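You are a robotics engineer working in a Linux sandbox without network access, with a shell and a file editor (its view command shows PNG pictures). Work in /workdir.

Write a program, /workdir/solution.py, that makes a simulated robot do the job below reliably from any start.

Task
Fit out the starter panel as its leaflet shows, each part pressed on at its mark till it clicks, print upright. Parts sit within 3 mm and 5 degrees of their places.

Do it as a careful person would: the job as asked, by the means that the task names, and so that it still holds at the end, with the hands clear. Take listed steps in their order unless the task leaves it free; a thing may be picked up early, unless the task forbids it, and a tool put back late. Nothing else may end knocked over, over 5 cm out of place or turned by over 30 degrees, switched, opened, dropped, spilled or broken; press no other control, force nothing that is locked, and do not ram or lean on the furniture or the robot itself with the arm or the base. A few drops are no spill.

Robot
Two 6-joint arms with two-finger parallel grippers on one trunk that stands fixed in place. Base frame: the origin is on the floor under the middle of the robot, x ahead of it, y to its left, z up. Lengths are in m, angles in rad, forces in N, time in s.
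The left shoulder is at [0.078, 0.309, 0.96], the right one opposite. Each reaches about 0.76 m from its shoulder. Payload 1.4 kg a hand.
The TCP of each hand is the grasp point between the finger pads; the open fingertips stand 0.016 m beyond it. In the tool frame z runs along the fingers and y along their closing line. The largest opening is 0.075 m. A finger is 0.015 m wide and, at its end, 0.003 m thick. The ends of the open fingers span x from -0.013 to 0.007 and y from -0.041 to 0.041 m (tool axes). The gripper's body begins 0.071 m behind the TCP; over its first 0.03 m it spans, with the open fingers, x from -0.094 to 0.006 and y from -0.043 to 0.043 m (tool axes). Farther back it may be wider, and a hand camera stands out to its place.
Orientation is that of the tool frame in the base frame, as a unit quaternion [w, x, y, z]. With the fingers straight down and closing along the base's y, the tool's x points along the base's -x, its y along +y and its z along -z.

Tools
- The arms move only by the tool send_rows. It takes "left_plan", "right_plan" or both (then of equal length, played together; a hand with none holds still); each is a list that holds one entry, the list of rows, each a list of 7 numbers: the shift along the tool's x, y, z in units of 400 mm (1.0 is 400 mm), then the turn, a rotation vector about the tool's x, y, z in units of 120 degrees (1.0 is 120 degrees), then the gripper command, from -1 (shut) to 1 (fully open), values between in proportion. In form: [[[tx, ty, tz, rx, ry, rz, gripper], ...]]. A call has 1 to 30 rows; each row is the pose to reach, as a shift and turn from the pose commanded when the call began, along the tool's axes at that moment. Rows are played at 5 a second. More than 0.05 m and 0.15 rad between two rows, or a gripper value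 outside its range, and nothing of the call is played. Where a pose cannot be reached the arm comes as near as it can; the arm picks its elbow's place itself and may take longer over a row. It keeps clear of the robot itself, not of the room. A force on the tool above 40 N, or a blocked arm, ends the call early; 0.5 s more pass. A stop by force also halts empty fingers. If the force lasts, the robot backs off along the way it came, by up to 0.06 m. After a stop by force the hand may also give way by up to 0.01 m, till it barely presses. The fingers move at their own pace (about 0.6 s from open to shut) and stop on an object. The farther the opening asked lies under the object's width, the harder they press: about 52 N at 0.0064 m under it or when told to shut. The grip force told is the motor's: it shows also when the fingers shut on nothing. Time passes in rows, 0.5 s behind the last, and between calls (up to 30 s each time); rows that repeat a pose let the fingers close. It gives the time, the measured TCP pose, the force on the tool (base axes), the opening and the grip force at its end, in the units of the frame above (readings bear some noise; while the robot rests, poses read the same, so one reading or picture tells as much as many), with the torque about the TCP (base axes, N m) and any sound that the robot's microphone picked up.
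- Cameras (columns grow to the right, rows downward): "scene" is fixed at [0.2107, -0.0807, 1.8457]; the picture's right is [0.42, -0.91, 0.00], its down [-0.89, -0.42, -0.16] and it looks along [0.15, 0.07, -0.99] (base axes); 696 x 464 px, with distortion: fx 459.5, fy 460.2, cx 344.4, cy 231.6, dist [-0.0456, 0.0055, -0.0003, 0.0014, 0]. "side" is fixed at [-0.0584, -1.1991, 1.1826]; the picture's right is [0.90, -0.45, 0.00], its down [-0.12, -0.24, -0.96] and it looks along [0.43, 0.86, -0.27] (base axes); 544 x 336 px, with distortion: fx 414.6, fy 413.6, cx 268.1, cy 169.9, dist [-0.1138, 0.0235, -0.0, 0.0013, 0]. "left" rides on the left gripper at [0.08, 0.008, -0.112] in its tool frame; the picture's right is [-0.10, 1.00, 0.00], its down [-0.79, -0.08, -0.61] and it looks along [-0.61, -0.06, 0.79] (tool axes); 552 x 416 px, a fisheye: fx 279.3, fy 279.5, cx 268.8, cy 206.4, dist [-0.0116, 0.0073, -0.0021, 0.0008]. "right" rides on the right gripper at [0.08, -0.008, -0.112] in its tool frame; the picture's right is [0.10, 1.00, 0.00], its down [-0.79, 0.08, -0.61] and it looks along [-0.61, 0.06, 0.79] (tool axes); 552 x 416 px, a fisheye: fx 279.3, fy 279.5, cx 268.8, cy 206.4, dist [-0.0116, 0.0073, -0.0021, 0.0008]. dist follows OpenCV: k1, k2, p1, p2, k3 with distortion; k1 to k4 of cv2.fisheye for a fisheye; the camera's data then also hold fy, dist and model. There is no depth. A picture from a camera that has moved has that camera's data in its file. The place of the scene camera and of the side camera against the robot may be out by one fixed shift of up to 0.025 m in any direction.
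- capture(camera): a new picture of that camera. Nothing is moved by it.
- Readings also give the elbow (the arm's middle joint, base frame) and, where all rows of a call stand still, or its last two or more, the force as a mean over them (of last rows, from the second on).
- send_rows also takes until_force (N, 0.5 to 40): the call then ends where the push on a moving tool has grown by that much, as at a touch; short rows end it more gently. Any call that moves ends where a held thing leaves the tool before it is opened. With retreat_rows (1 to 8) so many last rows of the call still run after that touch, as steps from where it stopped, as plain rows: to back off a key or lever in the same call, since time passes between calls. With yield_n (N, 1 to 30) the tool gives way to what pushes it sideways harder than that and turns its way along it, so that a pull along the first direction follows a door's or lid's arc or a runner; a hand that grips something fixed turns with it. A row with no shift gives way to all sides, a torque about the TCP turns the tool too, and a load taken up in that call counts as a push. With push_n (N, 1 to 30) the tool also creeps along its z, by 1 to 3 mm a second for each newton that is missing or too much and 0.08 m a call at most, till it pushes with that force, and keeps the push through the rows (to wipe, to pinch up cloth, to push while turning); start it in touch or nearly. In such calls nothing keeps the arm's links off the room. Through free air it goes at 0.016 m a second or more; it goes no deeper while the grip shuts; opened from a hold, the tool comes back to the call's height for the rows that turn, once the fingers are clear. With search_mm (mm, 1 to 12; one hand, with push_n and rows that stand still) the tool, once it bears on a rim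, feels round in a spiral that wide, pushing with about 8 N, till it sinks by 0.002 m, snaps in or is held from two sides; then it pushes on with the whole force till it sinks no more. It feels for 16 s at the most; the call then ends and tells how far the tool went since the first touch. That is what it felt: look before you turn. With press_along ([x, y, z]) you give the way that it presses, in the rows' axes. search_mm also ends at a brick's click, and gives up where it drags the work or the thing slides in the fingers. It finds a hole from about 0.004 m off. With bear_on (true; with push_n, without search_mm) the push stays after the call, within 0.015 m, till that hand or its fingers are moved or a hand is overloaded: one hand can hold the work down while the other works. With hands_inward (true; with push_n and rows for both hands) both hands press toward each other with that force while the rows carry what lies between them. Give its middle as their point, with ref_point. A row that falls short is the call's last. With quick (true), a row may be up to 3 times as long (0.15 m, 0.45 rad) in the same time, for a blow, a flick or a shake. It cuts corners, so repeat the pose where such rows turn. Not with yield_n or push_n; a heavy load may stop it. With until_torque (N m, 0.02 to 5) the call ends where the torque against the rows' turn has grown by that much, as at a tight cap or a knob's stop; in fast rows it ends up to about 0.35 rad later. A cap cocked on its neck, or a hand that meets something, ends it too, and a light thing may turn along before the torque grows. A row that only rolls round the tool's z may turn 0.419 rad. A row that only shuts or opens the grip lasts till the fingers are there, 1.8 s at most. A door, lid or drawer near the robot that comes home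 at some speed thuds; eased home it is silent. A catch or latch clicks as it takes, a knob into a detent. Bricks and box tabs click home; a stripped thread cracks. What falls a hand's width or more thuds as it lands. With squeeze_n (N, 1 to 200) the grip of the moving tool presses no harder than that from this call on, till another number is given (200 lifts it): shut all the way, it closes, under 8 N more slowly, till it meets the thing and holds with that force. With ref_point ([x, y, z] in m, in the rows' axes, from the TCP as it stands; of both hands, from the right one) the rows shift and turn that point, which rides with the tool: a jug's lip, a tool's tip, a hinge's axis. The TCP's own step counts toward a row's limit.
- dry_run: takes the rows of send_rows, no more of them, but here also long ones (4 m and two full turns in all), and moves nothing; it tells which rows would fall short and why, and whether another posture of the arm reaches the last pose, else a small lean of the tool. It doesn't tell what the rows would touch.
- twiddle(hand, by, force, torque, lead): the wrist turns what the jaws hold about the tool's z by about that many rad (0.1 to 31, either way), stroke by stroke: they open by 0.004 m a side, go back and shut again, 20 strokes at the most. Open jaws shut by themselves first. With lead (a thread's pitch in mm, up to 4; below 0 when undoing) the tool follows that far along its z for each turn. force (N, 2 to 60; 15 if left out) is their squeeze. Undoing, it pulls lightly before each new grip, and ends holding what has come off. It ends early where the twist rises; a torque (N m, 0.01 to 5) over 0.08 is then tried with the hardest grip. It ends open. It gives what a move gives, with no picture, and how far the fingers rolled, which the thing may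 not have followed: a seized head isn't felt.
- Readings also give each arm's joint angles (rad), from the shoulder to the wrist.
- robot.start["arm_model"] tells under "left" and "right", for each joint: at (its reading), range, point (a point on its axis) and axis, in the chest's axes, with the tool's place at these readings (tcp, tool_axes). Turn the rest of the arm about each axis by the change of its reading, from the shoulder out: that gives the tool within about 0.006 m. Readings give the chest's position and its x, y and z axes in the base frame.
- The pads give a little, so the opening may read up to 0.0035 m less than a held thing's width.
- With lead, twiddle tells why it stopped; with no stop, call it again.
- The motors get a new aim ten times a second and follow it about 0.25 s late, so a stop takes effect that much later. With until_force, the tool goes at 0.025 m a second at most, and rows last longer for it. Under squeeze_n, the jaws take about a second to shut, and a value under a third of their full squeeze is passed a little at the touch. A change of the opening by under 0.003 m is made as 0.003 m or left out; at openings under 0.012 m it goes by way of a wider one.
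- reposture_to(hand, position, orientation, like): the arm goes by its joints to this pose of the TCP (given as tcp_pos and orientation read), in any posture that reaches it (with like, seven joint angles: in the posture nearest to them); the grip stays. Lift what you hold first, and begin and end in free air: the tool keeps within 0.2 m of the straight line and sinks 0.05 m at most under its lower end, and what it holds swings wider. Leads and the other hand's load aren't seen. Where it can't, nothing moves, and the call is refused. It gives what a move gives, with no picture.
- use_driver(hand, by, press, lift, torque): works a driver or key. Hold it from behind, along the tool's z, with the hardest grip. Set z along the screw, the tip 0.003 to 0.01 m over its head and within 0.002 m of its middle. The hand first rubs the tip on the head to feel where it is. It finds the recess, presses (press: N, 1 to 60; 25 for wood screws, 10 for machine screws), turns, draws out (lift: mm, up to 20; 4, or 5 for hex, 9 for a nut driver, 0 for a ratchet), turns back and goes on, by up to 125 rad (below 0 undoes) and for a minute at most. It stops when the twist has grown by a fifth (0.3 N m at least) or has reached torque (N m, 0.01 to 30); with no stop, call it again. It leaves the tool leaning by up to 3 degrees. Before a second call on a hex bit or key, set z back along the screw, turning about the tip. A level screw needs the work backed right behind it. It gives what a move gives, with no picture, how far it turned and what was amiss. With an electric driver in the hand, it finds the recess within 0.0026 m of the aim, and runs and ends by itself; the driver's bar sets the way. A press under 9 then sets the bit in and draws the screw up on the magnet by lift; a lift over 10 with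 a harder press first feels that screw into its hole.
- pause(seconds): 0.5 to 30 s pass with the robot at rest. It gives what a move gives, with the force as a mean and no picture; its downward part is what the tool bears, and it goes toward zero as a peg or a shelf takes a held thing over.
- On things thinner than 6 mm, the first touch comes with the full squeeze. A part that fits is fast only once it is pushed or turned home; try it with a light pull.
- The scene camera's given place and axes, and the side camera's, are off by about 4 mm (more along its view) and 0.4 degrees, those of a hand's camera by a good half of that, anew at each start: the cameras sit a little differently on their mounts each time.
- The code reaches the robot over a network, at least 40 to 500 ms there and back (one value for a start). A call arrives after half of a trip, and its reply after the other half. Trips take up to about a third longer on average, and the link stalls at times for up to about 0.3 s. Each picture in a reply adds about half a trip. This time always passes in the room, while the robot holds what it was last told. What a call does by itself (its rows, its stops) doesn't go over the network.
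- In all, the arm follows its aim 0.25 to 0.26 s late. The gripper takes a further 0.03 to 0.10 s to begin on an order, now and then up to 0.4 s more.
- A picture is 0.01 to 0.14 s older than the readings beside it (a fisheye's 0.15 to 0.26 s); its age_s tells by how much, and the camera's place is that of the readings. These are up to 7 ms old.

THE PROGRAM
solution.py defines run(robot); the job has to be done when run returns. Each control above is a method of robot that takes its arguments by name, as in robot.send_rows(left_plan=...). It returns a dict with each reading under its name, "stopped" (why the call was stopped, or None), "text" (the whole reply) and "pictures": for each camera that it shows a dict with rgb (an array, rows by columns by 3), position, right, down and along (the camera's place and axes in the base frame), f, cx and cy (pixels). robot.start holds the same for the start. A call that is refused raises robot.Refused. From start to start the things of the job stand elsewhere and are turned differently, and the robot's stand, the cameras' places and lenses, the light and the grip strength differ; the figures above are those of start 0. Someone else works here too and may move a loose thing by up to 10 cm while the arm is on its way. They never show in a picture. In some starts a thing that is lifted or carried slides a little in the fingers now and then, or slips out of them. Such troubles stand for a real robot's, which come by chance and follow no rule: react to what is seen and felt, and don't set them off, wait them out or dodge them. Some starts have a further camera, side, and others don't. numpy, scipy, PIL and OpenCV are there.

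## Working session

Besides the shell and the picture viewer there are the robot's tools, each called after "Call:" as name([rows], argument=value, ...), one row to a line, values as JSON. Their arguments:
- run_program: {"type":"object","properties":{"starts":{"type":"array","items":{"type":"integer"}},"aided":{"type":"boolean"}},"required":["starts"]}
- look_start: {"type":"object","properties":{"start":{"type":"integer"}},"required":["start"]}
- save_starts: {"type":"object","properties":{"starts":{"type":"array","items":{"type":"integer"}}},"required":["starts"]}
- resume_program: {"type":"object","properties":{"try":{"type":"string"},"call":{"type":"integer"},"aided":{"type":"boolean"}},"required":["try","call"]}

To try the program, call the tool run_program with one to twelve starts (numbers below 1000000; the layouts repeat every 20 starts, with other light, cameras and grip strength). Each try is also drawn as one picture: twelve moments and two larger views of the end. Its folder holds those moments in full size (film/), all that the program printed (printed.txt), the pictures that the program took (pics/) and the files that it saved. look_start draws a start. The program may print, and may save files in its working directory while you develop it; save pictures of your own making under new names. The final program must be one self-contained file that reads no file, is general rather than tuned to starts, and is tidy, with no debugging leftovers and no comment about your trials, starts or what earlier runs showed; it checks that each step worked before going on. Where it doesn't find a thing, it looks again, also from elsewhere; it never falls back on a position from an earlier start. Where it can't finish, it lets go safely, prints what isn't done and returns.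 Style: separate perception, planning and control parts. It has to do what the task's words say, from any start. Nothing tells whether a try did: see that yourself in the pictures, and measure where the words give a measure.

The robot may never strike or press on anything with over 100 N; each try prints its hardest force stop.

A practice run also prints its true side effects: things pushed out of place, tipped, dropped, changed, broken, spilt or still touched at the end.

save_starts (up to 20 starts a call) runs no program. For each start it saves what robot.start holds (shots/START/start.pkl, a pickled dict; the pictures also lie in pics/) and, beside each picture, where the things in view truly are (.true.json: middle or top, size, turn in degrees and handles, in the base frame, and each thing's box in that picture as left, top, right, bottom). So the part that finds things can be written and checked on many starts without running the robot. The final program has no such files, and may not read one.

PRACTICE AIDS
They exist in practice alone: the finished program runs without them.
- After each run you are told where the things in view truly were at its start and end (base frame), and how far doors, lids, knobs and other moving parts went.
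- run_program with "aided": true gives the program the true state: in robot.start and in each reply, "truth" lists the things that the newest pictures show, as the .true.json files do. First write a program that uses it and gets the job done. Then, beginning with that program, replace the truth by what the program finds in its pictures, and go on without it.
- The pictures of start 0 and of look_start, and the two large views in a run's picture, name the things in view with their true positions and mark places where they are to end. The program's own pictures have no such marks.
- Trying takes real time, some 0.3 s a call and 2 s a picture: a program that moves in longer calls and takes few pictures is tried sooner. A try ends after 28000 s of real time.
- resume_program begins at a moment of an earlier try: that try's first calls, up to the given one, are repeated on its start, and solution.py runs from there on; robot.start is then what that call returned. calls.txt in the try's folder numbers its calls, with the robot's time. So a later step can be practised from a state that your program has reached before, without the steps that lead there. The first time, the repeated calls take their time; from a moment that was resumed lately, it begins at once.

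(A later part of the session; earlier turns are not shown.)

```bash
cd /workdir; cat src/g_finding.py
```

```text
# =============================================================================
# Perception: finding the loose parts
# =============================================================================

def tone(rgb):
    """Brightness, warmth and greenness, on a logarithmic scale."""
    return np.log(rgb + np.float32(15)) @ np.float32([[1 / 3, 1, -0.5], [1 / 3, 0, 1], [1 / 3, -1, -0.5]])


def likeness(tones, paints):
    """How well (0 to 1) tones pass for these paints, in light or shade."""
    due = tone(PAINT_RGB[paints]).astype(np.float32)
    error = tones - due
    leeway = 0.11 + 0.25 * np.hypot(due[..., 1], due[..., 2])
    return np.exp(-0.5 * ((error[..., 0] / 0.42) ** 2 + (error[..., 1] ** 2 + 3 * error[..., 2] ** 2) / leeway ** 2))


def colour_cast(view, bodies):
    """What the light and the camera add to a view's tones, judged by the board and the table round it."""
    pixels = np.argwhere(view.usable[::12, ::12])[:, ::-1] * 12
    rays = view.rays(pixels)
    depth, paints, _ = cast(bodies, view.eye, rays)
    near = BOARD.distance(view.eye + np.minimum(depth, 9)[:, None] * rays) < 0.05
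    keep = near & np.isin(paints, [PAINT["wood"], PAINT["table"]])
    if keep.sum() < 10:
        return np.zeros(3, np.float32)
    return np.median(tone(lookup(view.rgb, pixels[keep])) - tone(PAINT_RGB[paints[keep]]), 0).astype(np.float32)


def vantage(view, points):
    """How good a view is of these points: near, and from above."""
    offsets = view.eye - points
    return np.maximum(offsets[..., 2], 0) ** 4 / (offsets ** 2).sum(-1) ** 3


def ground_height(points):
    """The height of the board or the table under points, rounded off at the board's edge."""
    outside = (np.abs(points - BOARD.middle) - BOARD.shape.size / 2)[..., :2].max(-1)
    return np.interp(outside, (-0.01, 0.03), (BOARD_Z, TABLE_Z))


class Sweep:
    """The level edges and the tones that several views agree on, at each point of a block over the ground."""

    CELL, BORDER, DIRECTIONS = 3 * MM, 34, 12

    def __init__(self, views, low, high, taken, height=0.085):
        x, y = (np.arange(a, b, self.CELL) for a, b in zip(low[:2], high[:2]))
        self.ground = np.dstack(np.meshgrid(x, y, [0.0]))
        self.ground[..., 2] = ground_height(self.ground)
        self.layers = np.zeros((int(height / self.CELL) + 1, len(y), len(x), 6), np.float32)
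        for view in views:
            self._add(view)
        self.layers[..., :5] /= self.layers[..., 5:] + 0.3
        self.maps, self.taken = {}, taken

    def _add(self, view):
        left, top, width, height = cv2.boundingRect(((vantage(view, self.ground) > 1.5) & view.sees(self.ground)).astype(np.uint8))
        if min(width, height) < 8:
            return
        window = np.s_[top:top + height, left:left + width]
        tones = tone(view.rgb) - view.cast
        usable = cv2.erode(view.usable, np.ones((5, 5)))
        for index, layer in enumerate(self.layers):
            points = self.ground[window] + index * self.CELL * Z
            pixels = view.project(points).astype(np.float32)
            flat = cv2.remap(tones, cv2.resize(pixels, None, fx=2, fy=2), None, cv2.INTER_LINEAR)
            dx, dy = (cv2.Sobel(flat, -1, k, 1 - k, scale=0.25) for k in (1, 0))
            xx, yy, xy = (cv2.GaussianBlur(cv2.resize(product @ np.float32([1, 1, 2]), (width, height)), (3, 3), 0.55)
                          for product in (dx * dx, dy * dy, dx * dy))
            energy = xx + yy + 0.02
            values = np.dstack([(yy - xx) / energy, -2 * xy / energy, cv2.resize(flat, (width, height)), np.ones_like(xx)])
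            layer[window] += values * (vantage(view, points) * lookup(usable, pixels))[..., None]

    def _map(self, level, feature):
        """How plainly (0 to 255) one level shows an edge in some direction or, for higher numbers, a paint."""
        if (level, feature) not in self.maps:
            layer = self.layers[min(level, len(self.layers) - 1)]
            if feature < self.DIRECTIONS:
                angle = 2 * np.pi * feature / self.DIRECTIONS
                values = np.clip(layer[..., 0] * np.cos(angle) + layer[..., 1] * np.sin(angle), 0, 1)
            else:
                values = likeness(layer[..., 2:5] * (1 + 0.3 / (layer[..., 5:] + 1e-6)), feature - self.DIRECTIONS)
            self.maps[level, feature] = np.pad((255 * values).astype(np.uint8), self.BORDER)
        return self.maps[level, feature]

    def _mean(self, points, features):
        rows, columns = self.ground.shape[:2]
        total = np.zeros((rows, columns), np.uint16)
        cells = (points / self.CELL).round().astype(int) + (self.BORDER, self.BORDER, 0)
        for (x, y, level), feature in zip(cells.tolist(), features.tolist()):
            total += self._map(level, feature)[y:y + rows, x:x + columns]
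        return total * np.float32(1 / 255 / len(points))

    @staticmethod
    def _top_view(body):
        """The edges (points, headings) and the faces (points, paints) that a body shows from above."""
        shape, R = body.shape, body.T[:3, :3]
        up = np.tile(R[2], (len(shape.edge_points), 1))
        tangents = shape.edge_tangents @ R.T
        free = [np.isinf(shape.cast(shape.edge_points + np.array([x, y, 5]) @ R * 0.2 * MM, up, True)[0])
                for x in SIDES for y in SIDES]
        edges = np.flatnonzero(np.all(free, 0) & (np.abs(tangents[:, 2]) < 0.75))
        spots = np.random.default_rng(0).uniform(body.corners.min(0) + 2 * MM, body.corners.max(0) - 2 * MM, (80, 3))
        rays = unit(spots - 10 * Z)
        depth, paints, _ = cast([body], 10 * Z, rays)
        faces = np.flatnonzero((paints >= 0) & (paints != PAINT["unknown"]))[:24]
        edges = edges[::len(edges) // 56 + 1]
        return (apply(body.T, shape.edge_points[edges]), np.arctan2(tangents[edges, 1], tangents[edges, 0]),
                10 * Z + depth[faces, None] * rays[faces], paints[faces])

    def candidates(self, shape, attitude, count, lift=0.0):
        """The likeliest poses, with their scores, of a shape that rests in this attitude, at any heading."""
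        body = Body(shape, pose(attitude, -attitude @ shape.middle))
        body.T[2, 3] += lift - body.corners[:, 2].min()
        edges, headings, faces, paints = self._top_view(body)
        yaws = np.linspace(0, 360, 4 * int(0.8 * np.hypot(*edges.T[:2]).max() / self.CELL + 2), endpoint=False)
        scores = []
        for yaw in yaws:
            R = about(Z, yaw)
            directions = ((headings + np.radians(yaw)) / np.pi * self.DIRECTIONS).round().astype(int) % self.DIRECTIONS
            scores.append(self._mean(edges @ R.T, directions) * np.sqrt(self._mean(faces @ R.T, paints + self.DIRECTIONS)))
        free = room(self.ground[..., None, :] + body.middle, 0, self.taken) > min(shape.size.min() / 2, 0.012) - 2 * MM
        scores, found = np.array(scores) * free, []
        for _ in range(count):
            index, row, column = np.unravel_index(scores.argmax(), scores.shape)
            found.append((scores[index, row, column], pose(about(Z, yaws[index]), self.ground[row, column]) @ body.T))
            alike = np.abs((yaws - yaws[index] + 180) % 360 - 180) < 40
            scores[alike, max(row - 6, 0):row + 7, max(column - 6, 0):column + 7] = 0
        return found


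def best_views(views, body, count):
    merit = [vantage(view, body.middle) * view.sees(body.corners).mean() ** 3 for view in views]
    return [views[index] for index in np.argsort(merit)[::-1][:count] if merit[index] > 0.15 * max(merit)]


def pixels_on(view, body, count):
    """A grid of about so many usable pixels, over the body's place in a view."""
    corners = view.project(body.corners)
    u, v = (np.linspace(a, b, int(count ** 0.5)) for a, b in zip(corners.min(0), corners.max(0)))
    pixels = np.dstack(np.meshgrid(u, v)).reshape(-1, 2)
    return pixels[lookup(view.usable, pixels) > 0]


def paint_match(views, body, others):
    """How well (0 to 1) the views show a body's paints where they are due."""
    scores = [[0.0]]
    for view in views:
        pixels = pixels_on(view, body, 300)
        if len(pixels):
            _, paints, owner = cast([body] + others, view.eye, view.rays(pixels))
            mine = (owner == 0) & (paints != PAINT["unknown"])
            scores.append(likeness(tone(lookup(view.rgb, pixels[mine])) - view.cast, paints[mine]))
    return np.concatenate(scores).mean()


def facing_evidence(views, part, others):
    """Above zero where the views show the part as posed rather than turned half round."""
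    evidence = 0.0
    for view in views:
        pixels = pixels_on(view, part, 9000)
        if len(pixels) < 100:
            continue
        rays = view.rays(pixels)
        posed, turned = (cast([Body(part.kind.printed, T)] + others, view.eye, rays)[1]
                         for T in (part.T, part.T @ HALF_TURN))
        differ = (posed != turned) & (np.minimum(posed, turned) >= 0)
        area = len(np.unique(pixels[differ].round(), axis=0))
        if area < 20:
            continue
        seen = tone(cv2.remap(view.rgb, pixels[None, differ].astype(np.float32), None, cv2.INTER_LINEAR)[0]) - view.cast
        misfits = []
        for paints in (posed[differ], turned[differ]):
            error = seen - tone(PAINT_RGB[paints])
            misfits.append(error[:, 0].var() + (error[:, 1:] ** 2 @ (1, 3)).mean() + 0.01)
        evidence += np.log(misfits[1] / misfits[0]) * min(area / 150, 1)
    return evidence


def orient(views, part, others):
    """Turn a part's pose half round if that is how the views show it."""
    if not part.kind.symmetric:
        part.facing += facing_evidence(views, part, others)
        if part.facing < 0:
            part.T, part.facing = part.T @ HALF_TURN, -part.facing


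def nearby(body, others, reach=0.1):
    return [other for other in others if other is not body and other.distance(body.middle) < body.shape.radius + reach]


def overlap(body, others):
    """How deep a body lies in the others; below zero, how far it is from them."""
    points = apply(body.T, np.vstack([body.shape.edge_points, 0.7 * body.shape.edge_points + 0.3 * body.shape.middle]))
    return -min([other.distance(points).min() for other in nearby(body, others, 0.02)] + [0.02])


def lay_flat(part):
    """Make a part that nearly lies flat on the board or the table do so; tells whether it does."""
    attitude = max(ATTITUDES, key=lambda attitude: attitude[2] @ part.T[2, :3])
    tilt = np.cross(part.T[:3, :3] @ attitude[2], Z)
    T = shift(part.middle) @ pose(turn(tilt)) @ shift(-part.middle) @ part.T
    drop = min(np.array([BOARD_Z, TABLE_Z]) - apply(T, part.shape.corners)[:, 2].min(), key=abs)
    flat = np.linalg.norm(tilt) * part.shape.radius < 3.5 * MM and abs(drop) < 3 * MM
    if flat:
        part.T = shift(drop * Z) @ T
    return flat


def verify(views, part, others, doubt=1.0, by_paint=0.5):
    """Fit a part that is about right to its best views; gives how well (0 to 1) they bear it out."""
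    views, others = best_views(views, part, 4), nearby(part, others)
    for scale in (doubt, 0.4):
        height, tilt = (0.7 * MM, 0.02) if part.seated or lay_flat(part) else (3 * MM, 0.1)
        fit = Fit(views, [part], others, shift(part.middle), scale * np.array([2 * MM, 2 * MM, height, tilt, tilt, 0.07]))
        part.T = fit.G @ part.T
        if fit.match < 0.3:
            break
    afloat = max(abs(overlap(part, others)) - 2.5 * MM, 0) * (not part.seated)
    return fit.match * paint_match(views, part, others) ** by_paint * np.exp(-afloat / (10 * MM))


def find_parts(views, kinds, known, low, high, attitudes, lifts=(0.0,), least=0.36):
    """Search a stretch of the table for one part of each listed kind, beside the bodies already known."""
    sweep = Sweep(views, low, high, [body for body in known if body not in (BOARD, TABLE)], 0.085 + max(lifts))
    trials = []
    for kind in dict.fromkeys(kinds):
        count = 2 * kinds.count(kind) + 3
        candidates = [candidate for attitude in attitudes(kind) for lift in lifts
                      for candidate in sweep.candidates(kind.shape, attitude, count, lift)]
        for _, T in sorted(candidates, key=lambda candidate: -candidate[0])[:count + len(candidates) // 12]:
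            part = Part(kind, T)
            trials.append((verify(views, part, known), part))
    found = []
    for merit, part in sorted(trials, key=lambda trial: -trial[0]):
        wanted = sum(other.kind is part.kind for other in found) < kinds.count(part.kind)
        if merit > least and wanted and max(overlap(part, found), overlap(part, known) - 2 * MM) < 3 * MM:
            found.append(part)
    for part in found:
        orient(best_views(views, part, 6), part, nearby(part, known + found))
        verify(views, part, known + found, 0.4)
    return found


def usual_attitudes(kind):
    """Standing, and lying on a side."""
    return [np.eye(3), about(Y, 90), about(Y, -90)][:1 if kind is COVER else 2 if kind.symmetric else 3] + (
        [about(X, 90)] if kind is RELAY else [])


def find_leaflet(views):
    guesses = [Body(LEAFLET, pose(about(X, -30), (x, y, TABLE_Z + 6 * MM)))
               for x in (-0.12, -0.06, 0, 0.06, 0.12) for y in (0.18, 0.23, 0.28)]
    views = sorted(views, key=lambda view: -view.sees(apply(guesses[7].T, LEAFLET.edge_points)).mean())[:8]
    best = (0.5, None)
    for body in guesses:
        for scale in (1, 0.3):
            fit = Fit(views, [body], [TABLE], shift(body.T[:3, 3]), scale * np.array([0.02, 0.015, 0.002, 0.01, 0.005, 0.08]))
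            body.T = fit.G @ body.T
        if fit.match > best[0]:
            best = (fit.match, body)
    return best[1]
```

```bash
cd /workdir; ls runs; cat tmp/q3.py; cat tmp/lg.py; cat tmp/sv.py; cat tmp/q4.py; cat tmp/sh.py; cat tmp/ed.py
```

```text
002_start0
003_start4
004_start13
004_start16
004_start4
005_start4
005_start6
005_start8
006_start4
006_start6
006_start8
007_start4
008_start4
009_start20
009_start21
009_start22
009_start23
009_start25
009_start27
009_start30
009_start32
009_start34
009_start37
010_start20
010_start22
010_start37
010_start4
011_start22
011_start4
012_start22
012_start4
013_start20
013_start22
013_start37
013_start4
import sys,re,pickle,numpy as np
def logq(run):
    Q={}
    with open(run+'/log.pkl','rb') as f:
        while True:
            try: l=pickle.load(f)
            except Exception: return Q
            if 'q' in l: Q[l['n']]=(l['q'],l['tool'])
def vec(s): return np.array(s.split(),float)
def attempts(run):
    Q=logq(run); A=[]; cur=None; n=0; k=0
    for l in open(run+'/out.txt'):
        m=re.search(r'#(\d+)',l)
        if m: n=int(m.group(1))
        m=re.search(r"load \['([\d.]+)",l)
        if m: lm=float(m.group(1))
        if l.startswith('STEP'): w=l.split(); step=int(w[1]); hand='L' if ' left ' in l else 'R'; cur=None
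        m=re.search(r'goal \[(.*?)\] leeway (\S+)',l)
        if m: goal=vec(m.group(1)); k=0; lee=float(m.group(2))
        m=re.search(r' at \[(.*?)\] ([\d.]+)$',l)
        if m and not l.startswith('STEP'): at=float(m.group(2)); cur=None; snug=False
        if 'snug True' in l: snug=True
        m=re.search(r' F(\d+) \[(.*?)\]',l)
        if m:
            if cur is None: cur=dict(run=run,step=step,hand=hand,n=n,q=Q[n][0],lean=np.degrees(np.arccos(-Q[n][1][2,2])),at=at,F=[],ok=False,goal=goal,k=k,snug=snug,lm=lm,lee=lee); A.append(cur); k+=1
            cur['F'].append(vec(m.group(2)))
        if 'click at' in l and cur: cur['ok']=True
        m=re.search(r'SEATED.*\[(.*?)\]',l)
        if m and cur: cur['end']=vec(m.group(1))
    return A
if __name__=='__main__':
    bad='-b' in sys.argv
    for run in [a for a in sys.argv[1:] if a[0]!='-']:
        print(run)
        for a in attempts(run):
            if bad and a['ok']: continue
            F=a['F']; s=' '.join('%.1f,%.1f,%.0f'%tuple(f[:3]) for f in F)
            print('%2d%s #%d q2 %.1f ln%2.0f g%.1f at%.1f m%.2f %s %s r(%d,%d,%d) %s'%(a['step'],a['hand'],a['n'],a['q'][2],a['lean'],a['goal'][0],a['at'],a['lm'],'S' if a['snug'] else '',s,*F[-1][3:],'OK %.1f'%a.get('end',[9])[0] if a['ok'] else 'no'))
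from sv import *
def readlog(run):
    L=[]
    with open(f'/workdir/runs/{run}/log.pkl','rb') as f:
        while True:
            try: L.append(pickle.load(f))
            except (EOFError,pickle.UnpicklingError): return L
def view(l):
    p=dict(l['rep']['pictures']); p['rgb']=cv2.imdecode(p['rgb'],1); v=View(p,l['T']); v.block_hand(l['tool'],l['gap']); v.l=l
    v.cast=colour_cast(v,[PANEL,BOARD,TABLE]+parts(l)); return v
def parts(l):
    P=[]
    for k,T,s,f in l['parts']:
        p=Part(KIND[k],T); p.seated=s; p.facing=f; P.append(p)
    return P
def scene(l):
    S=Scene(); S.parts=parts(l); S.leaflet=None if l['leaflet'] is None else Body(LEAFLET,l['leaflet']); return S
def cals(l):
    C={}
    for h,(v,b,m) in l['cal'].items():
        c=Calibration(Kinematics(h),b,m); c.values=v; C[h]=c
    return C
def img(l): return cv2.imdecode(l['rep']['pictures']['rgb'],1)
import os; os.environ['OPENBLAS_NUM_THREADS']='1'
import sys,pickle,time; sys.path[:0]=['/workdir/dev','/workdir/tmp']
from libn import *
from data import mont
np.set_printoptions(suppress=True,linewidth=200,precision=2)
NAMES={'wide breaker':WIDE_BREAKER,'narrow breaker':NARROW_BREAKER,'blue timer':TIMER,'relay socket':SOCKET,'end stop':END_STOP,'rail contactor':CONTACTOR,'overload relay':OVERLOAD,'grey terminal':GREY_TERMINAL,'blue terminal':BLUE_TERMINAL,'green terminal':GREEN_TERMINAL,'orange relay':RELAY,'black contact block':CONTACT_BLOCK}
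def load(run):
    L=pickle.load(open(f'/workdir/runs/{run}/log.pkl','rb')); V=[]
    for l in L:
        if l['kind']=='cap' and 'T' in l:
            v=View(l['rep']['pictures'][l['cam']],l['T'] if l['match']>.42 else l['T0']); v.block_hand(l['tool'] if l['match']>.42 else l['T0']@inverse(l['T'])@l['tool'],l['prev'][l['cam']+'_finger_gap']); v.l=l
            if l['match']>.42 or l['tag']!='cal': V.append(v)
    tr=L[0]['rep']['truth']; c=[t for t in tr if t['name']=='rail contactor'][0]['centre']
    W=pose(about(Z,-90),(c[0]+.055,c[1]-.185,.733))
    return V,[(NAMES[t['name']],apply(inverse(W),t['centre']),t) for t in tr],L
def overlay(v,bodies,others=(),crop=None,scale=2):
    o=Outline(v,bodies,others); uv=v.project(o.points)
    if crop is None:
        c=v.project(bodies[0].middle).astype(int); crop=(c[0]-70,c[1]-70,140,140)
    x,y,w,h=crop
    im=cv2.warpAffine(v.rgb.clip(0,255).astype('u1'),np.array([[scale,0,-x*scale],[0,scale,-y*scale]],float),(int(w*scale),int(h*scale)),flags=cv2.INTER_CUBIC)
    for u in (uv-(x,y))*scale: cv2.circle(im,tuple((u*8).round().astype(int)),6,(255,0,255),-1,cv2.LINE_AA,3)
    return im
KIND={s[0].name:s[0] for s in STEPS}
def gt(run):
    B=[]
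    for n,T,m in pickle.load(open('/workdir/tmp/gt.pkl','rb'))[run]:
        b=Body(KIND[n].shape,T); b.kind=KIND[n]; B.append(b)
    return B
RUNS=sorted(r for r in os.listdir('/workdir/runs') if r.startswith('009'))
def loadba(run):
    V,tr,L=load(run); d=pickle.load(open(f'/workdir/tmp/ba_{run}.pkl','rb')); B=[]
    for v,T,C in zip(V,d['V'],d['C']): v.T=T; v.C=C
    for n,T in d['B']:
        b=Body(KIND[n].shape,T); b.kind=KIND[n]; B.append(b)
    return V,B,L
def strip(V,p0,du,dv,n,m,w=lambda v,P:vantage(v,P)):
    P=np.array(p0)*MM+np.arange(n)[None,:,None]*np.array(du)*MM+np.arange(m)[:,None,None]*np.array(dv)*MM; S=0;W=1e-9
    for v in V:
        px=v.project(P).astype('f4'); k=(w(v,P)*lookup(v.usable,px))[...,None]; S=S+k*cv2.remap(v.rgb,px,None,cv2.INTER_CUBIC); W=W+k
    return S/W
def replay(run,show=False):
    V,B,L=loadba(run); o=[]
    for cl in [l for l in L if l['kind']=='calib']:
        h=cl['hand']; c=Calibration(Kinematics(h),shift(.02*Z)@cl['first_base'],cl['first_mount'])
        for v in [v for v in V if v.l['cam']==h]:
            Tb=v.T; q,d=v.l['q'],v.l['drift']; v.T=c.tool(q,d)@c.mount
            f=Fit([v],[PANEL,BOARD],[TABLE],v.T,2*c.doubt(q))
            if f.match>.45: v.T=inverse(f.G)@v.T; c.learn(q,d,v.T,f.information)
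            o.append('%.0f(%.0f)'%(np.linalg.norm(apply(v.T,[0,-.1,.27])-apply(Tb,[0,-.1,.27]))*1000,f.match*100)); v.cast=colour_cast(v,[PANEL,BOARD,TABLE])
    if show: print(*o)
    return V,B,L
from lg import *
np.set_printoptions(precision=1,formatter={'float':lambda x:'%5.1f'%x})
def trace(L,a,b):
    last=None
    for l in L[:b+1]:
        if 'step' in l: step=STEPS[l['step']]
        if 'held_T' in l: last=l
        if l['n']<a or last is None: continue
        seat=step.seat; h=last['cam']; c=cals(last)[h]; T=last['held_T']; r=l['rep']
        tr=[t for t in r.get('truth',[]) if NAMES.get(t['name']) is step.kind]
        if 'T' in l:
            t=min(tr,key=lambda t:np.linalg.norm(apply(inverse(W),t['centre'])-apply(T,step.kind.shape.middle))) if tr else None
            print(l['n'],'  seen',(T[:3,3]-seat[:3,3])*1000,'mid',(apply(T,step.kind.shape.middle)-apply(seat,step.kind.shape.middle))*1000,*(['true',(apply(inverse(W),t['centre'])-apply(seat,step.kind.shape.middle))*1000,t.get('yaw'),t.get('tilt')] if t else []),r.get('heard','')); continue
        e=l.get('follow') or l.get('nudge'); q=e[4] if e else np.delete(r[h+'_joint angles'],2)
        T=last['tool']@inverse(c.tool(last['q'],0,last['torques']))@c.tool(q,0,l['tq'])@inverse(last['tool'])@T
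        J=c.jacobian(q,apply(inverse(last['tool']),last['held_T'][:3,3]))[:3]
        print(l['n'],'f' if 'follow' in l else 'n' if 'nudge' in l else ' ','read',(T[:3,3]-seat[:3,3])*1000,'ask',l['tq']@np.linalg.pinv(J),'Fz %.0f'%r[h+'_wrist_force'][2],r.get('heard',''),(r['stopped'] or '')[:50])
if __name__=='__main__':
  for s in sys.argv[1:]:
    if 'start' in s:
        L=readlog(s); print(s,[(l['n'],l['rep']['heard']) for l in L if l['kind']=='capture' and 'heard' in l['rep']]); c=[t for t in L[0]['rep']['truth'] if t['name']=='rail contactor'][0]['centre']; W=pose(about(Z,-90),(c[0]+.055,c[1]-.185,.7368)); continue
    trace(L,*map(int,s.split(','))); print()
from lg import *
# usage: run n[,n...] : pictures with overlay of load (or all parts)
def pic(l,ov=True,crop=None,scale=1):
    v=view(l); P=parts(l); B=[P[l['load']]] if l['load'] is not None else P
    if crop is None: crop=(0,0,552,416)
    if ov and B: return overlay(v,B,[PANEL]+[p for p in P if p not in B],crop,scale)
    x,y,w,h=crop; return cv2.resize(img(l)[y:y+h,x:x+w],None,fx=scale,fy=scale,interpolation=cv2.INTER_CUBIC)
if __name__=='__main__':
    ims=[];lab=[]; crop=None; scale=1; cols=3
    for a in sys.argv[1:]:
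        if a=='z': crop=(156,110,240,240); scale=1.6; cols=4; continue
        if 'start' in a: L=readlog(a); continue
        for n in a.split(','):
            ov=not n.endswith('r'); n=int(n.strip('r'))
            while 'T' not in L[n]: n+=1
            ims.append(pic(L[n],ov,crop,scale)); lab.append(n)
    mont(ims,min(cols,len(ims)),labels=lab)
def sub(f,a,b,n=1):
    import glob; p=glob.glob('/workdir/src/'+f+'*')[0] if '/' not in f else '/workdir/'+f
    s=open(p).read(); assert s.count(a)>=1 and (n==0 or s.count(a)==n),(f,a,s.count(a)); open(p,'w').write(s.replace(a,b))
def between(f,a,z,b):
    import glob; p=glob.glob('/workdir/src/'+f+'*')[0] if '/' not in f else '/workdir/'+f
    s=open(p).read(); assert s.count(a)==1,(f,a,s.count(a)); i=s.index(a); j=s.index(z,i+1) if z else len(s); open(p,'w').write(s[:i]+b+s[j:])
```

```bash
cd /workdir; python tmp/q3.py runs/013*; cat tmp/q8.py
```

```text
runs/013_start20
 1L #214 q2 0.6 ln30 g-0.4 at1.6 m0.79  -0.0,-1.2,6 0.9,1.9,6 0.9,1.9,5 0.9,2.0,3 0.9,2.0,3 r(14,4,-6) OK 0.5
 2R #319 q2 0.8 ln23 g0.7 at0.6 m0.80 S 0.2,-0.1,7 0.1,-0.0,5 0.0,0.0,4 r(-10,-3,-4) OK 0.3
 3R #400 q2 0.8 ln19 g0.1 at0.7 m0.65  0.1,-0.1,7 -0.1,-0.1,6 -0.2,-0.1,4 -3.7,-0.1,4 r(-14,62,-10) no
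 3R #463 q2 0.7 ln14 g0.1 at0.6 m0.66 S 0.1,-0.1,7 0.1,-0.1,6 0.1,-0.0,5 0.1,-0.0,2 r(-9,6,9) OK 0.6
 4R #548 q2 0.8 ln 6 g1.0 at2.0 m0.78  2.0,-0.2,1 1.8,-0.1,1 2.0,-0.2,1 1.9,-0.2,1 2.0,-0.1,0 2.0,-0.2,-0 r(-15,22,-10) no
 4R #580 q2 0.8 ln 8 g1.0 at0.8 m0.96  0.7,-0.6,7 1.9,-1.0,0 1.8,-1.0,0 1.8,-1.0,-0 1.6,-0.9,-0 1.6,-0.9,-0 r(-8,28,-2) no
 4R #615 q2 0.8 ln 8 g1.0 at1.0 m0.95 S 0.3,-1.2,7 -1.4,0.8,1 -1.8,0.7,1 -2.0,0.6,1 -2.0,0.6,1 r(-1,20,12) OK -0.5
 5R #663 q2 0.7 ln 1 g-0.3 at2.0 m0.96 S 2.0,0.2,6 1.7,0.2,5 1.7,0.2,4 r(-16,-18,-14) OK 1.3
 6L #704 q2 1.0 ln 1 g-0.4 at1.3 m0.84  0.3,0.5,7 0.3,0.5,6 0.3,0.6,5 0.4,0.6,3 r(-5,-5,-6) OK 0.1
 7R #747 q2 1.4 ln15 g-0.2 at0.7 m0.77 S 0.5,0.1,7 0.3,0.1,6 -0.1,0.1,5 -0.1,0.1,5 -0.1,0.1,5 -0.1,0.1,5 r(-9,3,-21) no
 7R #785 q2 1.5 ln15 g-0.2 at0.9 m0.72 S 1.7,-0.7,5 1.3,-0.6,4 1.3,-0.6,4 1.3,-0.7,4 r(2,6,24) OK 1.1
 8R #820 q2 2.0 ln41 g-0.9 at0.5 m0.79  1.0,-1.0,5 2.8,-0.5,0 2.8,-0.5,0 2.9,-0.5,0 r(-8,7,7) no
 8R #838 q2 2.0 ln39 g-0.9 at0.6 m0.82  1.0,-0.5,5 2.5,-1.2,0 2.4,-1.2,0 2.5,-1.1,0 r(-9,7,3) no
 8R #863 q2 2.0 ln39 g-0.9 at0.6 m0.81 S 0.3,0.4,7 0.3,0.4,6 0.3,0.4,5 0.3,0.4,2 r(9,3,18) OK 1.3
 9R #934 q2 1.8 ln 8 g1.5 at0.6 m0.71  2.1,-1.0,5 2.6,-0.4,-1 2.5,-0.4,-1 2.4,-0.4,-1 r(-4,22,0) no
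 9R #954 q2 1.8 ln 6 g1.5 at0.7 m0.71  2.4,-1.6,5 2.8,-1.0,-1 2.8,-1.0,-1 2.8,-1.0,-1 r(-3,11,2) no
 9R #977 q2 1.8 ln 5 g1.5 at0.6 m0.72 S 3.2,-0.3,5 2.8,0.3,-0 2.9,0.3,-0 2.9,0.3,-1 r(-6,-7,-6) no
 9R #992 q2 1.8 ln 5 g1.5 at0.6 m0.71  2.7,-0.7,4 3.9,-0.5,-1 4.2,-0.5,-0 r(-6,-61,6) no
runs/013_start22
 0R #126 q2 1.8 ln62 g-0.4 at0.6 m0.77  -0.1,-0.1,7 0.2,-0.0,6 0.2,-0.1,6 0.4,-0.1,3 r(6,-5,9) OK 0.3
 2L #229 q2 0.9 ln22 g-0.4 at0.7 m0.76  0.3,-0.3,7 0.2,-0.3,5 0.1,-0.3,3 r(-30,20,9) OK -0.5
 3L #274 q2 0.8 ln22 g0.1 at0.8 m0.74  0.0,-0.1,7 0.1,-0.1,6 0.2,-0.1,5 r(-3,6,-18) OK 0.2
 4R #359 q2 1.6 ln 7 g-0.7 at0.6 m0.75 S 0.6,-1.1,6 -0.1,-0.1,0 0.0,-0.1,0 0.0,-0.1,0 r(-5,6,0) OK -0.2
 5R #436 q2 1.6 ln 0 g0.2 at1.0 m0.89  1.0,0.2,7 1.0,0.2,6 1.0,0.2,4 r(-4,-26,1) OK 0.5
 6L #470 q2 1.5 ln 1 g-0.4 at0.7 m0.85  -0.1,0.5,6 -0.1,0.6,6 -0.1,0.6,5 -0.0,0.5,3 r(-2,10,-1) OK -0.3
 7R #505 q2 1.9 ln15 g-0.2 at0.6 m0.75 S 0.9,-0.0,6 0.6,-0.0,6 0.4,0.0,5 0.1,-0.0,3 0.0,-0.0,3 r(-8,1,-10) OK 0.2
 9L #692 q2 1.0 ln 1 g0.4 at0.6 m0.77  -0.1,-0.2,6 -2.0,-0.4,-2 -2.0,-0.4,-2 -2.0,-0.4,-2 -2.0,-0.4,-2 r(-1,23,6) no
 9L #737 q2 1.1 ln 1 g0.4 at0.6 m0.98  -3.0,-0.5,2 -0.5,-0.3,-2 -0.6,-0.4,-2 -0.6,-0.4,-2 -0.6,-0.4,-2 -0.5,-0.3,-2 r(-10,-10,-18) no
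 9L #762 q2 1.0 ln 2 g0.4 at0.7 m0.68  -0.3,0.0,6 -2.3,-1.2,-1 -2.3,-1.2,-1 -2.3,-1.2,-1 r(-10,7,-3) no
 9L #794 q2 0.9 ln 4 g0.4 at3.5 m0.73  -3.2,-1.2,7 -1.2,1.2,4 -2.1,0.8,-2 -2.1,0.8,-2 r(-4,-12,11) no
 9L #816 q2 0.8 ln 6 g0.4 at0.7 m0.77  0.4,-0.1,2 -1.0,-0.5,-1 -1.1,-0.5,-1 -1.2,-0.5,-1 -1.3,-0.5,-1 -1.3,-0.4,-1 r(-25,45,-2) no
 9L #861 q2 1.0 ln 1 g0.4 at0.7 m0.75  0.5,0.1,7 -1.6,-0.6,-2 -1.7,-0.6,-2 -1.5,-0.6,-2 -1.5,-0.6,-2 -1.5,-0.6,-2 r(-4,24,-9) no
 9L #927 q2 1.0 ln 2 g0.4 at0.9 m0.85  -0.4,0.3,6 -1.8,-0.5,-0 -1.9,-0.5,-1 -1.9,-0.5,-0 -1.8,-0.5,-1 -1.8,-0.4,-1 r(-41,12,6) no
 9L #962 q2 1.0 ln 1 g0.4 at1.6 m0.88  -1.2,0.5,7 -3.1,-1.2,-1 -3.0,-1.2,-1 -3.0,-1.2,-1 r(-35,30,6) no
 9L #983 q2 1.1 ln 1 g0.4 at0.7 m0.91  0.3,0.5,6 0.0,0.5,5 -1.6,0.5,1 r(-15,-9,4) OK -1.0
10L #1042 q2 0.9 ln 0 g0.4 at0.6 m0.74  0.4,-0.0,7 0.4,-0.0,6 0.5,-0.0,4 0.6,-0.0,2 r(-3,13,-4) OK -0.3
runs/013_start37
 1L #275 q2 0.9 ln 1 g-0.4 at0.6 m0.73  -0.0,0.5,6 -0.1,0.5,5 -0.1,0.5,3 r(0,13,7) OK -0.2
 2L #307 q2 0.9 ln 1 g0.1 at0.4 m0.79 S 0.3,-0.1,6 0.1,-0.1,6 0.1,0.0,4 -0.1,0.1,3 r(-12,12,4) OK -0.2
 3L #439 q2 0.7 ln 1 g0.8 at0.7 m0.75 S 0.6,-0.4,8 -0.4,-0.4,6 -0.4,-0.4,4 r(-19,15,11) OK -0.4
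 4L #477 q2 0.9 ln 9 g0.9 at0.6 m0.00 S -0.2,-0.3,4 -0.5,-0.2,0 -0.3,-0.3,0 0.1,-0.4,-0 r(-22,8,0) OK 0.1
 5L #553 q2 1.0 ln15 g-0.3 at0.7 m0.98 S 1.2,0.1,6 1.1,0.1,5 0.3,-0.1,3 r(-7,2,9) OK 0.4
 6L #621 q2 1.9 ln 1 g-0.4 at1.0 m0.85 S 0.1,0.5,7 0.1,0.5,6 0.0,0.5,5 0.1,0.5,4 0.1,0.5,3 r(-7,4,-7) OK -0.3
 7R #660 q2 1.4 ln15 g-0.3 at0.6 m0.79  0.5,-0.0,7 0.5,-0.1,6 0.6,-0.1,5 0.6,-0.1,4 0.5,-0.1,4 0.5,-0.1,4 r(-6,-2,14) no
 7R #706 q2 1.4 ln15 g-0.3 at0.4 m0.78  0.7,-0.1,7 0.7,-0.0,6 0.7,-0.1,5 0.6,-0.1,4 r(-8,0,9) OK 0.9
 9L #873 q2 1.6 ln 1 g-0.4 at0.7 m0.62  -2.1,-0.9,5 -1.9,-0.2,0 r(-6,13,-6) OK -0.8
10L #923 q2 1.5 ln 1 g0.4 at0.7 m0.69 S 0.3,-0.1,6 0.3,-0.0,6 0.3,-0.0,5 0.4,-0.0,4 0.4,-0.1,3 r(0,1,18) OK -0.7
11R #982 q2 2.3 ln52 g0.4 at0.3 m0.84  0.7,-0.3,5 2.6,-0.3,1 2.7,-0.3,1 2.5,-0.3,1 r(-5,-19,-6) no
11R #998 q2 2.3 ln52 g0.4 at0.6 m0.89  1.0,-1.1,4 2.4,-1.0,1 2.3,-0.9,1 2.2,-0.9,0 r(-1,-7,-5) no
11R #1016 q2 2.3 ln52 g0.4 at0.9 m0.83  1.3,0.1,6 3.7,0.4,1 3.5,0.5,1 3.7,0.5,0 r(0,-15,-12) no
11R #1034 q2 2.3 ln52 g0.4 at0.7 m0.86  1.0,-0.3,5 2.9,-0.3,1 2.9,-0.2,1 2.8,-0.2,1 r(-3,-22,-10) no
11L #1076 q2 1.4 ln 2 g-0.4 at0.7 m0.79  -0.7,0.3,7 -0.9,0.3,7 -1.0,0.4,7 -1.2,0.5,7 -1.2,0.6,7 -0.2,3.0,3 r(-19,45,-9) no
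11L #1108 q2 1.5 ln 1 g-0.4 at1.5 m0.68  -0.2,0.0,7 -0.3,-0.3,-0 -0.2,-0.3,-0 -0.1,-0.4,0 -0.0,-0.4,0 0.1,-0.4,0 r(4,-44,18) no
11L #1167 q2 1.5 ln 1 g-0.4 at1.1 m0.80 S 0.2,-0.1,7 -0.6,-0.1,6 -1.1,-0.0,4 -1.4,-0.1,3 r(-11,42,4) OK -0.7
runs/013_start4
 0L #98 q2 0.9 ln 1 g-0.4 at0.4 m0.75  0.8,-0.4,7 0.8,-0.4,5 0.9,-0.4,4 0.6,-0.4,3 r(-15,7,4) OK -0.0
 1L #134 q2 0.9 ln 7 g0.4 at1.0 m0.68  -0.4,-0.5,6 -0.4,-0.6,5 -0.6,-0.7,3 r(-22,7,-3) OK -1.1
 2L #180 q2 0.8 ln 7 g0.0 at2.6 m0.71  -0.2,2.5,8 -0.4,2.0,7 -0.4,2.0,7 -0.5,2.1,7 r(1,-1,-4) no
 2L #206 q2 0.8 ln 7 g0.0 at4.2 m0.72  -0.4,-3.5,7 -0.1,-1.4,6 -0.2,-1.2,2 r(-4,11,-16) OK -0.6
 3L #354 q2 0.8 ln16 g0.7 at1.6 m0.75  0.7,-0.3,7 0.8,-0.3,6 0.7,-0.3,5 0.6,-0.2,4 r(-39,-23,0) OK 1.4
 5R #561 q2 0.8 ln 1 g0.4 at1.2 m0.84  0.0,-0.1,8 -0.0,-0.1,7 -0.0,-0.0,5 r(-8,3,1) OK 0.1
 6L #603 q2 1.7 ln 1 g-0.4 at1.1 m0.85 S -0.1,0.6,7 -0.1,0.6,6 -0.1,0.6,5 -0.1,0.6,4 -0.1,0.6,3 r(-8,11,11) OK -0.2
 7R #645 q2 1.6 ln 8 g-0.2 at0.7 m0.78 S 1.2,0.2,8 1.0,0.0,5 1.0,0.0,5 0.8,0.0,4 r(-14,0,3) OK 0.9
 8L #704 q2 1.4 ln 1 g0.3 at1.0 m0.00  1.0,-0.2,6 0.9,-0.2,5 0.9,-0.2,4 1.1,-0.2,2 r(2,1,11) OK 0.3
 9L #776 q2 1.3 ln 1 g-0.4 at1.4 m0.65  2.1,-0.2,8 2.5,-0.2,6 2.5,-0.2,6 2.6,-0.2,4 r(-14,-40,14) no
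 9L #833 q2 1.3 ln 1 g-0.4 at0.9 m0.74 S 1.0,0.5,9 0.8,-0.0,6 0.7,-0.0,4 0.5,0.0,2 r(-22,30,9) OK 0.4
10R #893 q2 2.4 ln53 g-0.0 at0.5 m0.78 S -0.6,-0.0,7 -0.9,0.0,7 -0.9,-0.1,6 -1.0,-0.1,4 r(-4,-2,5) OK 1.2
11R #957 q2 2.4 ln53 g-0.7 at0.4 m0.83 S 0.7,-0.5,5 2.9,-0.4,1 2.7,-0.3,0 2.7,-0.4,0 r(-2,-18,1) no
11R #981 q2 2.4 ln53 g-0.7 at0.6 m0.84 S 1.5,-1.1,5 3.0,-1.0,1 2.8,-1.2,0 2.6,-1.0,0 r(-1,-23,7) no
11R #1001 q2 2.4 ln53 g-0.7 at0.6 m0.91 S 1.1,-0.4,6 3.0,0.3,0 3.1,0.3,0 3.1,0.3,0 r(3,-26,-11) no
11R #1019 q2 2.4 ln53 g-0.7 at0.4 m0.89 S 1.0,-0.5,6 3.2,-0.5,0 3.2,-0.4,0 3.2,-0.3,0 r(0,-25,-6) no
11L #1090 q2 1.1 ln 1 g-0.7 at1.8 m0.81  0.1,-0.0,6 -0.2,-0.0,5 -0.3,-0.0,5 r(-22,31,-2) OK 1.7
12R #1141 q2 2.4 ln53 g-1.2 at0.5 m0.87 S 0.6,-0.7,5 3.1,-0.5,1 3.2,-0.4,1 3.3,-0.4,1 r(-2,-8,0) no
12R #1155 q2 2.4 ln52 g-1.2 at0.7 m0.84 S 1.3,-1.1,6 1.6,-1.1,2 2.0,-1.1,1 2.0,-1.0,1 r(-2,7,-7) no
12R #1174 q2 2.4 ln51 g-1.2 at0.5 m0.91  0.8,-0.2,6 3.6,0.4,1 3.7,0.4,1 3.2,0.5,0 r(0,-29,-11) no
from lg import *
np.set_printoptions(precision=1,formatter={'float':lambda x:'%4.1f'%x})
def holds(run):
    L=readlog(run); c=[t for t in L[0]['rep']['truth'] if t['name']=='rail contactor'][0]['centre']; W=pose(about(Z,-90),(c[0]+.055,c[1]-.185,.7368)); H=[]; cur=None
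    for l in L:
        if 'T' not in l: continue
        if l['load'] is None: cur=None; continue
        if cur is None: cur=[]; H.append(cur)
        k,T=l['parts'][l['load']][:2]; m=apply(T,KIND[k].shape.middle)
        tr=[apply(inverse(W),t['centre']) for t in l['rep'].get('truth',[]) if NAMES.get(t['name']) is KIND[k]]
        l['true']=min(tr,key=lambda t:np.linalg.norm(t-m)) if tr else None; cur.append(l)
    return H
def err(h,G):
    k=KIND[h[0]['parts'][h[0]['load']][0]]
    e=[apply(l['tool']@G,k.shape.middle)-l['true'] for l in h[1:7] if l['true'] is not None and abs(l['true'][0])<.1 and not l['torques'].any()]
    e=[x for x in e if np.linalg.norm(x)<.02]
    return np.mean(e,0)*1000 if len(e)>1 else None
def fit(l,G,los,tr=1.4*MM,ry=.035):
    v=view(l); S=scene(l); p=S.parts[l['load']]; p.T=l['tool']@G
    d=unit(apply(inverse(l['tool']),p.middle)-HAND_CAMERA); fr=l['tool']@shift(PAD)@pose(turn(Y*np.arctan2(d[0],d[2])))
    f=Fit([v],[p],nearby(p,S.backdrop()),fr,np.array([tr,.6*MM,los,.012,ry,.012])); return inverse(l['tool'])@f.G@p.T
if __name__=='__main__':
    A=[]
    for run in sys.argv[1:]:
        for h in holds(run.split('/')[-1]):
            l=h[0]; k,T=l['parts'][l['load']][:2]; G=inverse(l['tool'])@T
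            if err(h,G) is None: continue
            G2=fit(l,G,.1*MM); E=[err(h,g) for g in (G,fit(l,G,1.4*MM),G2,fit(l,G,.1*MM,ry=.003),fit(h[1],G,1.4*MM))]; A.append(E)
            if '-v' in os.environ.get('V',''): print(run[-2:],'%4d'%l['n'],k[-6:],l['cam'][0],'%3.0f'%np.degrees(np.arctan2(-h[1]['tool'][2,0],-h[1]['tool'][2,2])),*[e[::2] for e in E])
    A=np.array(A); np.set_printoptions(formatter={'float':lambda x:'%5.2f'%x}); print(np.c_[A.mean(0),A.std(0),np.abs(A).max(0)])
```

```bash
cd /workdir; python tmp/q6.py runs/013*; python tmp/q6.py runs/010* 2>&1 | tail -30; cat tmp/q6.py; grep -h SEATED runs/013*/out.txt | sed 's/.*SEATED//' | cut -c1-70
```

```text
_start20 0:- 1:0.0,-0,-0/0/0 2:-0.2,-0,-0/0/0 3:-0.7,-0,-0/1/1 4:-0.8,-0,-0/1/0 5:0.3,-0,1/-1/1 6:-0.2,-0,-1/0/0 7:1.2,-0,-1/1/0 8:2.1,-0,1/1/3 9:- 10:- 11:- 12:- 13:- 14:- 15:-
_start22 0:0.8,-0,-0/1/0 1:- 2:-0.2,1,-0/1/1 3:0.3,-0,-0/-1/0 4:0.2,-0,-0/0/0 5:0.3,-0,-0/0/0 6:-0.2,-0,-1/0/0 7:1.2,-0,-1/-1/0 8:- 9:-0.5,-0,-0/0/1 10:-1.1,-0,-0/0/0 11:- 12:- 13:- 14:- 15:-
_start37 0:- 1:0.0,-0,-0/1/0 2:-0.2,-0,-0/0/0 3:-0.7,-0,-0/1/0 4:0.2,-0,-0/0/0 5:-0.7,-0,-0/0/1 6:0.8,-0,-1/0/0 7:1.2,-0,-1/1/0 8:- 9:-1.5,-0,-0/0/1 10:-1.1,-0,-0/1/1 11:-0.7,-0,-0/0/1 12:- 13:- 14:- 15:-
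3_start4 0:-1.2,-0,-0/0/0 1:-1.0,1,-0/-1/1 2:-0.2,-0,-0/-2/0 3:0.3,1,-0/0/2 4:- 5:-0.7,-0,-0/-1/1 6:-0.2,-0,-1/1/0 7:1.2,1,0/0/1 8:0.1,-0,-0/0/0 9:-0.5,1,-0/0/1 10:0.9,-0,-0/0/1 11:1.3,1,-0/0/1 12:- 13:- 14:- 15:-
_start20 0:-3.2,-0,-0/0/0 1:-4.0,-0,-0/0/0 2:-4.2,-0,-0/0/0 3:-4.7,-0,-0/0/1 4:-3.8,-0,-0/0/0 5:-2.7,-0,1/0/4 6:-3.2,-0,-1/0/0 7:- 8:0.1,-0,1/0/23 9:- 10:- 11:- 12:- 13:- 14:-3.2,0,-0/0/0 15:-
_start22 0:- 1:- 2:- 3:- 4:- 5:- 6:4.8,1,-1/0/0 7:- 8:- 9:- 10:- 11:4.3,-1,1/-2/5 12:- 13:4.4,-0,1/1/1 14:4.8,1,-0/0/0 15:-
_start37 0:- 1:- 2:- 3:- 4:-3.8,-0,-0/-1/0 5:- 6:-3.2,1,-1/0/0 7:- 8:- 9:- 10:- 11:- 12:- 13:- 14:- 15:-
0_start4 0:-3.2,-0,-0/0/0 1:-3.0,-0,-0/0/0 2:- 3:- 4:-3.8,-0,-0/-1/0 5:- 6:-1.2,-0,-1/0/0 7:- 8:-1.9,-0,-0/-1/0 9:3.5,-0,-0/1/0 10:- 11:-1.7,-0,-0/0/0 12:- 13:- 14:-1.2,0,-0/0/0 15:-
from lg import *
for s in sys.argv[1:]:
    L=readlog(s.split('/')[-1]); c=[t for t in L[0]['rep']['truth'] if t['name']=='rail contactor'][0]['centre']; W=pose(about(Z,-90),(c[0]+.055,c[1]-.185,.7368)); o=[]
    tr=[l for l in L if len(l['rep'].get('truth',[]))>=14][-1]['rep']['truth']
    for i,st in enumerate(STEPS[:-1]):
        d,t=min([(apply(inverse(W),t['centre'])-apply(st.seat,st.kind.shape.middle),t) for t in tr if NAMES.get(t['name']) is st.kind] or [(np.ones(3),0)],key=lambda x:np.linalg.norm(x[0]))
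        o.append('%d:%.1f,%.0f,%.0f/%d/%s'%(i,*(d*1000),(t['yaw']+90+90)%180-90,t.get('tilt')) if np.linalg.norm(d)<.005 else '%d:-'%i)
    print(s[-8:],*o)
 narrow breaker [  0.5  -1.1   0.1 -15.4  -8.5 -14.5]
 narrow breaker [  0.3  -0.2  -0.1 -11.3  -3.8  11.9]
 timer [  0.6   0.4  -0.3 -10.5  12.9   9.6]
 relay socket [-0.5  0.1 -0.3 -1.6 21.8 11.3]
 end stop [ 1.3  0.6 -0.1 -2.8 -3.3 -6.8]
 contactor [ 0.1  0.3 -0.3 -8.1 -4.7 -9.7]
 overload relay [ 1.1  0.3 -0.1  1.8  1.8 10. ]
 grey terminal [ 1.3 -0.4 -0.   3.3 61.7 15.9]
 wide breaker [0.3 0.1 0.5 8.2 1.2 8.3]
 narrow breaker [ -0.5  -0.   -0.2 -25.7  13.5  17. ]
 timer [  0.2  -0.1  -0.1  -6.3   6.8 -22.6]
 relay socket [-0.2  0.2 -0.3  1.  20.8  0.1]
 end stop [ 0.5  0.3  0.   1.1 -1.4  4.2]
 contactor [-0.3  0.3 -0.2 -6.4 10.3 -4.6]
 overload relay [  0.2   0.2   0.4  -7.4  -1.1 -13.1]
 grey terminal [-1.   0.5  0.  -6.8  2.2 11.2]
 grey terminal [-0.3 -0.  -0.3 -3.7 18.3 -6.7]
 narrow breaker [-0.2  0.3 -0.4 -0.9  8.7  7.6]
 narrow breaker [ -0.2  -0.1  -0.4 -10.8  22.7  -5. ]
 timer [ -0.4  -0.   -0.2 -12.2  24.8  12.3]
 relay socket [ 0.1  0.2 -0.   2.  -0.5 -5.9]
 end stop [ 0.4  0.2 -0.  -0.4  1.3  5.8]
 contactor [ -0.3   0.3  -0.2 -11.4   6.  -11.6]
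 overload relay [ 0.9 -0.   0.3 -8.5 -5.7  8. ]
 grey terminal [ -0.8   0.   -0.1  -3.9   7.4 -11. ]
 grey terminal [-0.7  0.1 -0.3  0.8  3.2 18.6]
 blue terminal [-0.7  0.2 -0.3 -4.8 15.8 12.2]
 wide breaker [ -0.   -0.1  -0.7 -15.2  11.2   3.5]
 narrow breaker [ -1.1  -0.3  -0.1 -23.4  19.1 -10.8]
 narrow breaker [ -0.6  -0.3  -0.1  -6.8   0.4 -47.2]
 timer [  1.4  -0.4   0.1 -41.8 -19.    7.6]
 end stop [  0.1   0.4   0.3  -6.3   1.2 -18.3]
 contactor [ -0.2   0.5   0.2 -10.    7.8   6.2]
 overload relay [  0.9   0.    0.2 -17.3  -4.3   1.9]
 grey terminal [0.3 0.  0.  0.  0.  0. ]
 grey terminal [ 0.4  0.6  0.1 -7.5 -9.7 12.7]
 grey terminal [  1.2   0.    0.5 -11.6   5.1   0.5]
 blue terminal [  1.7   0.8  -0.   -3.2 -14.9   9.3]
```

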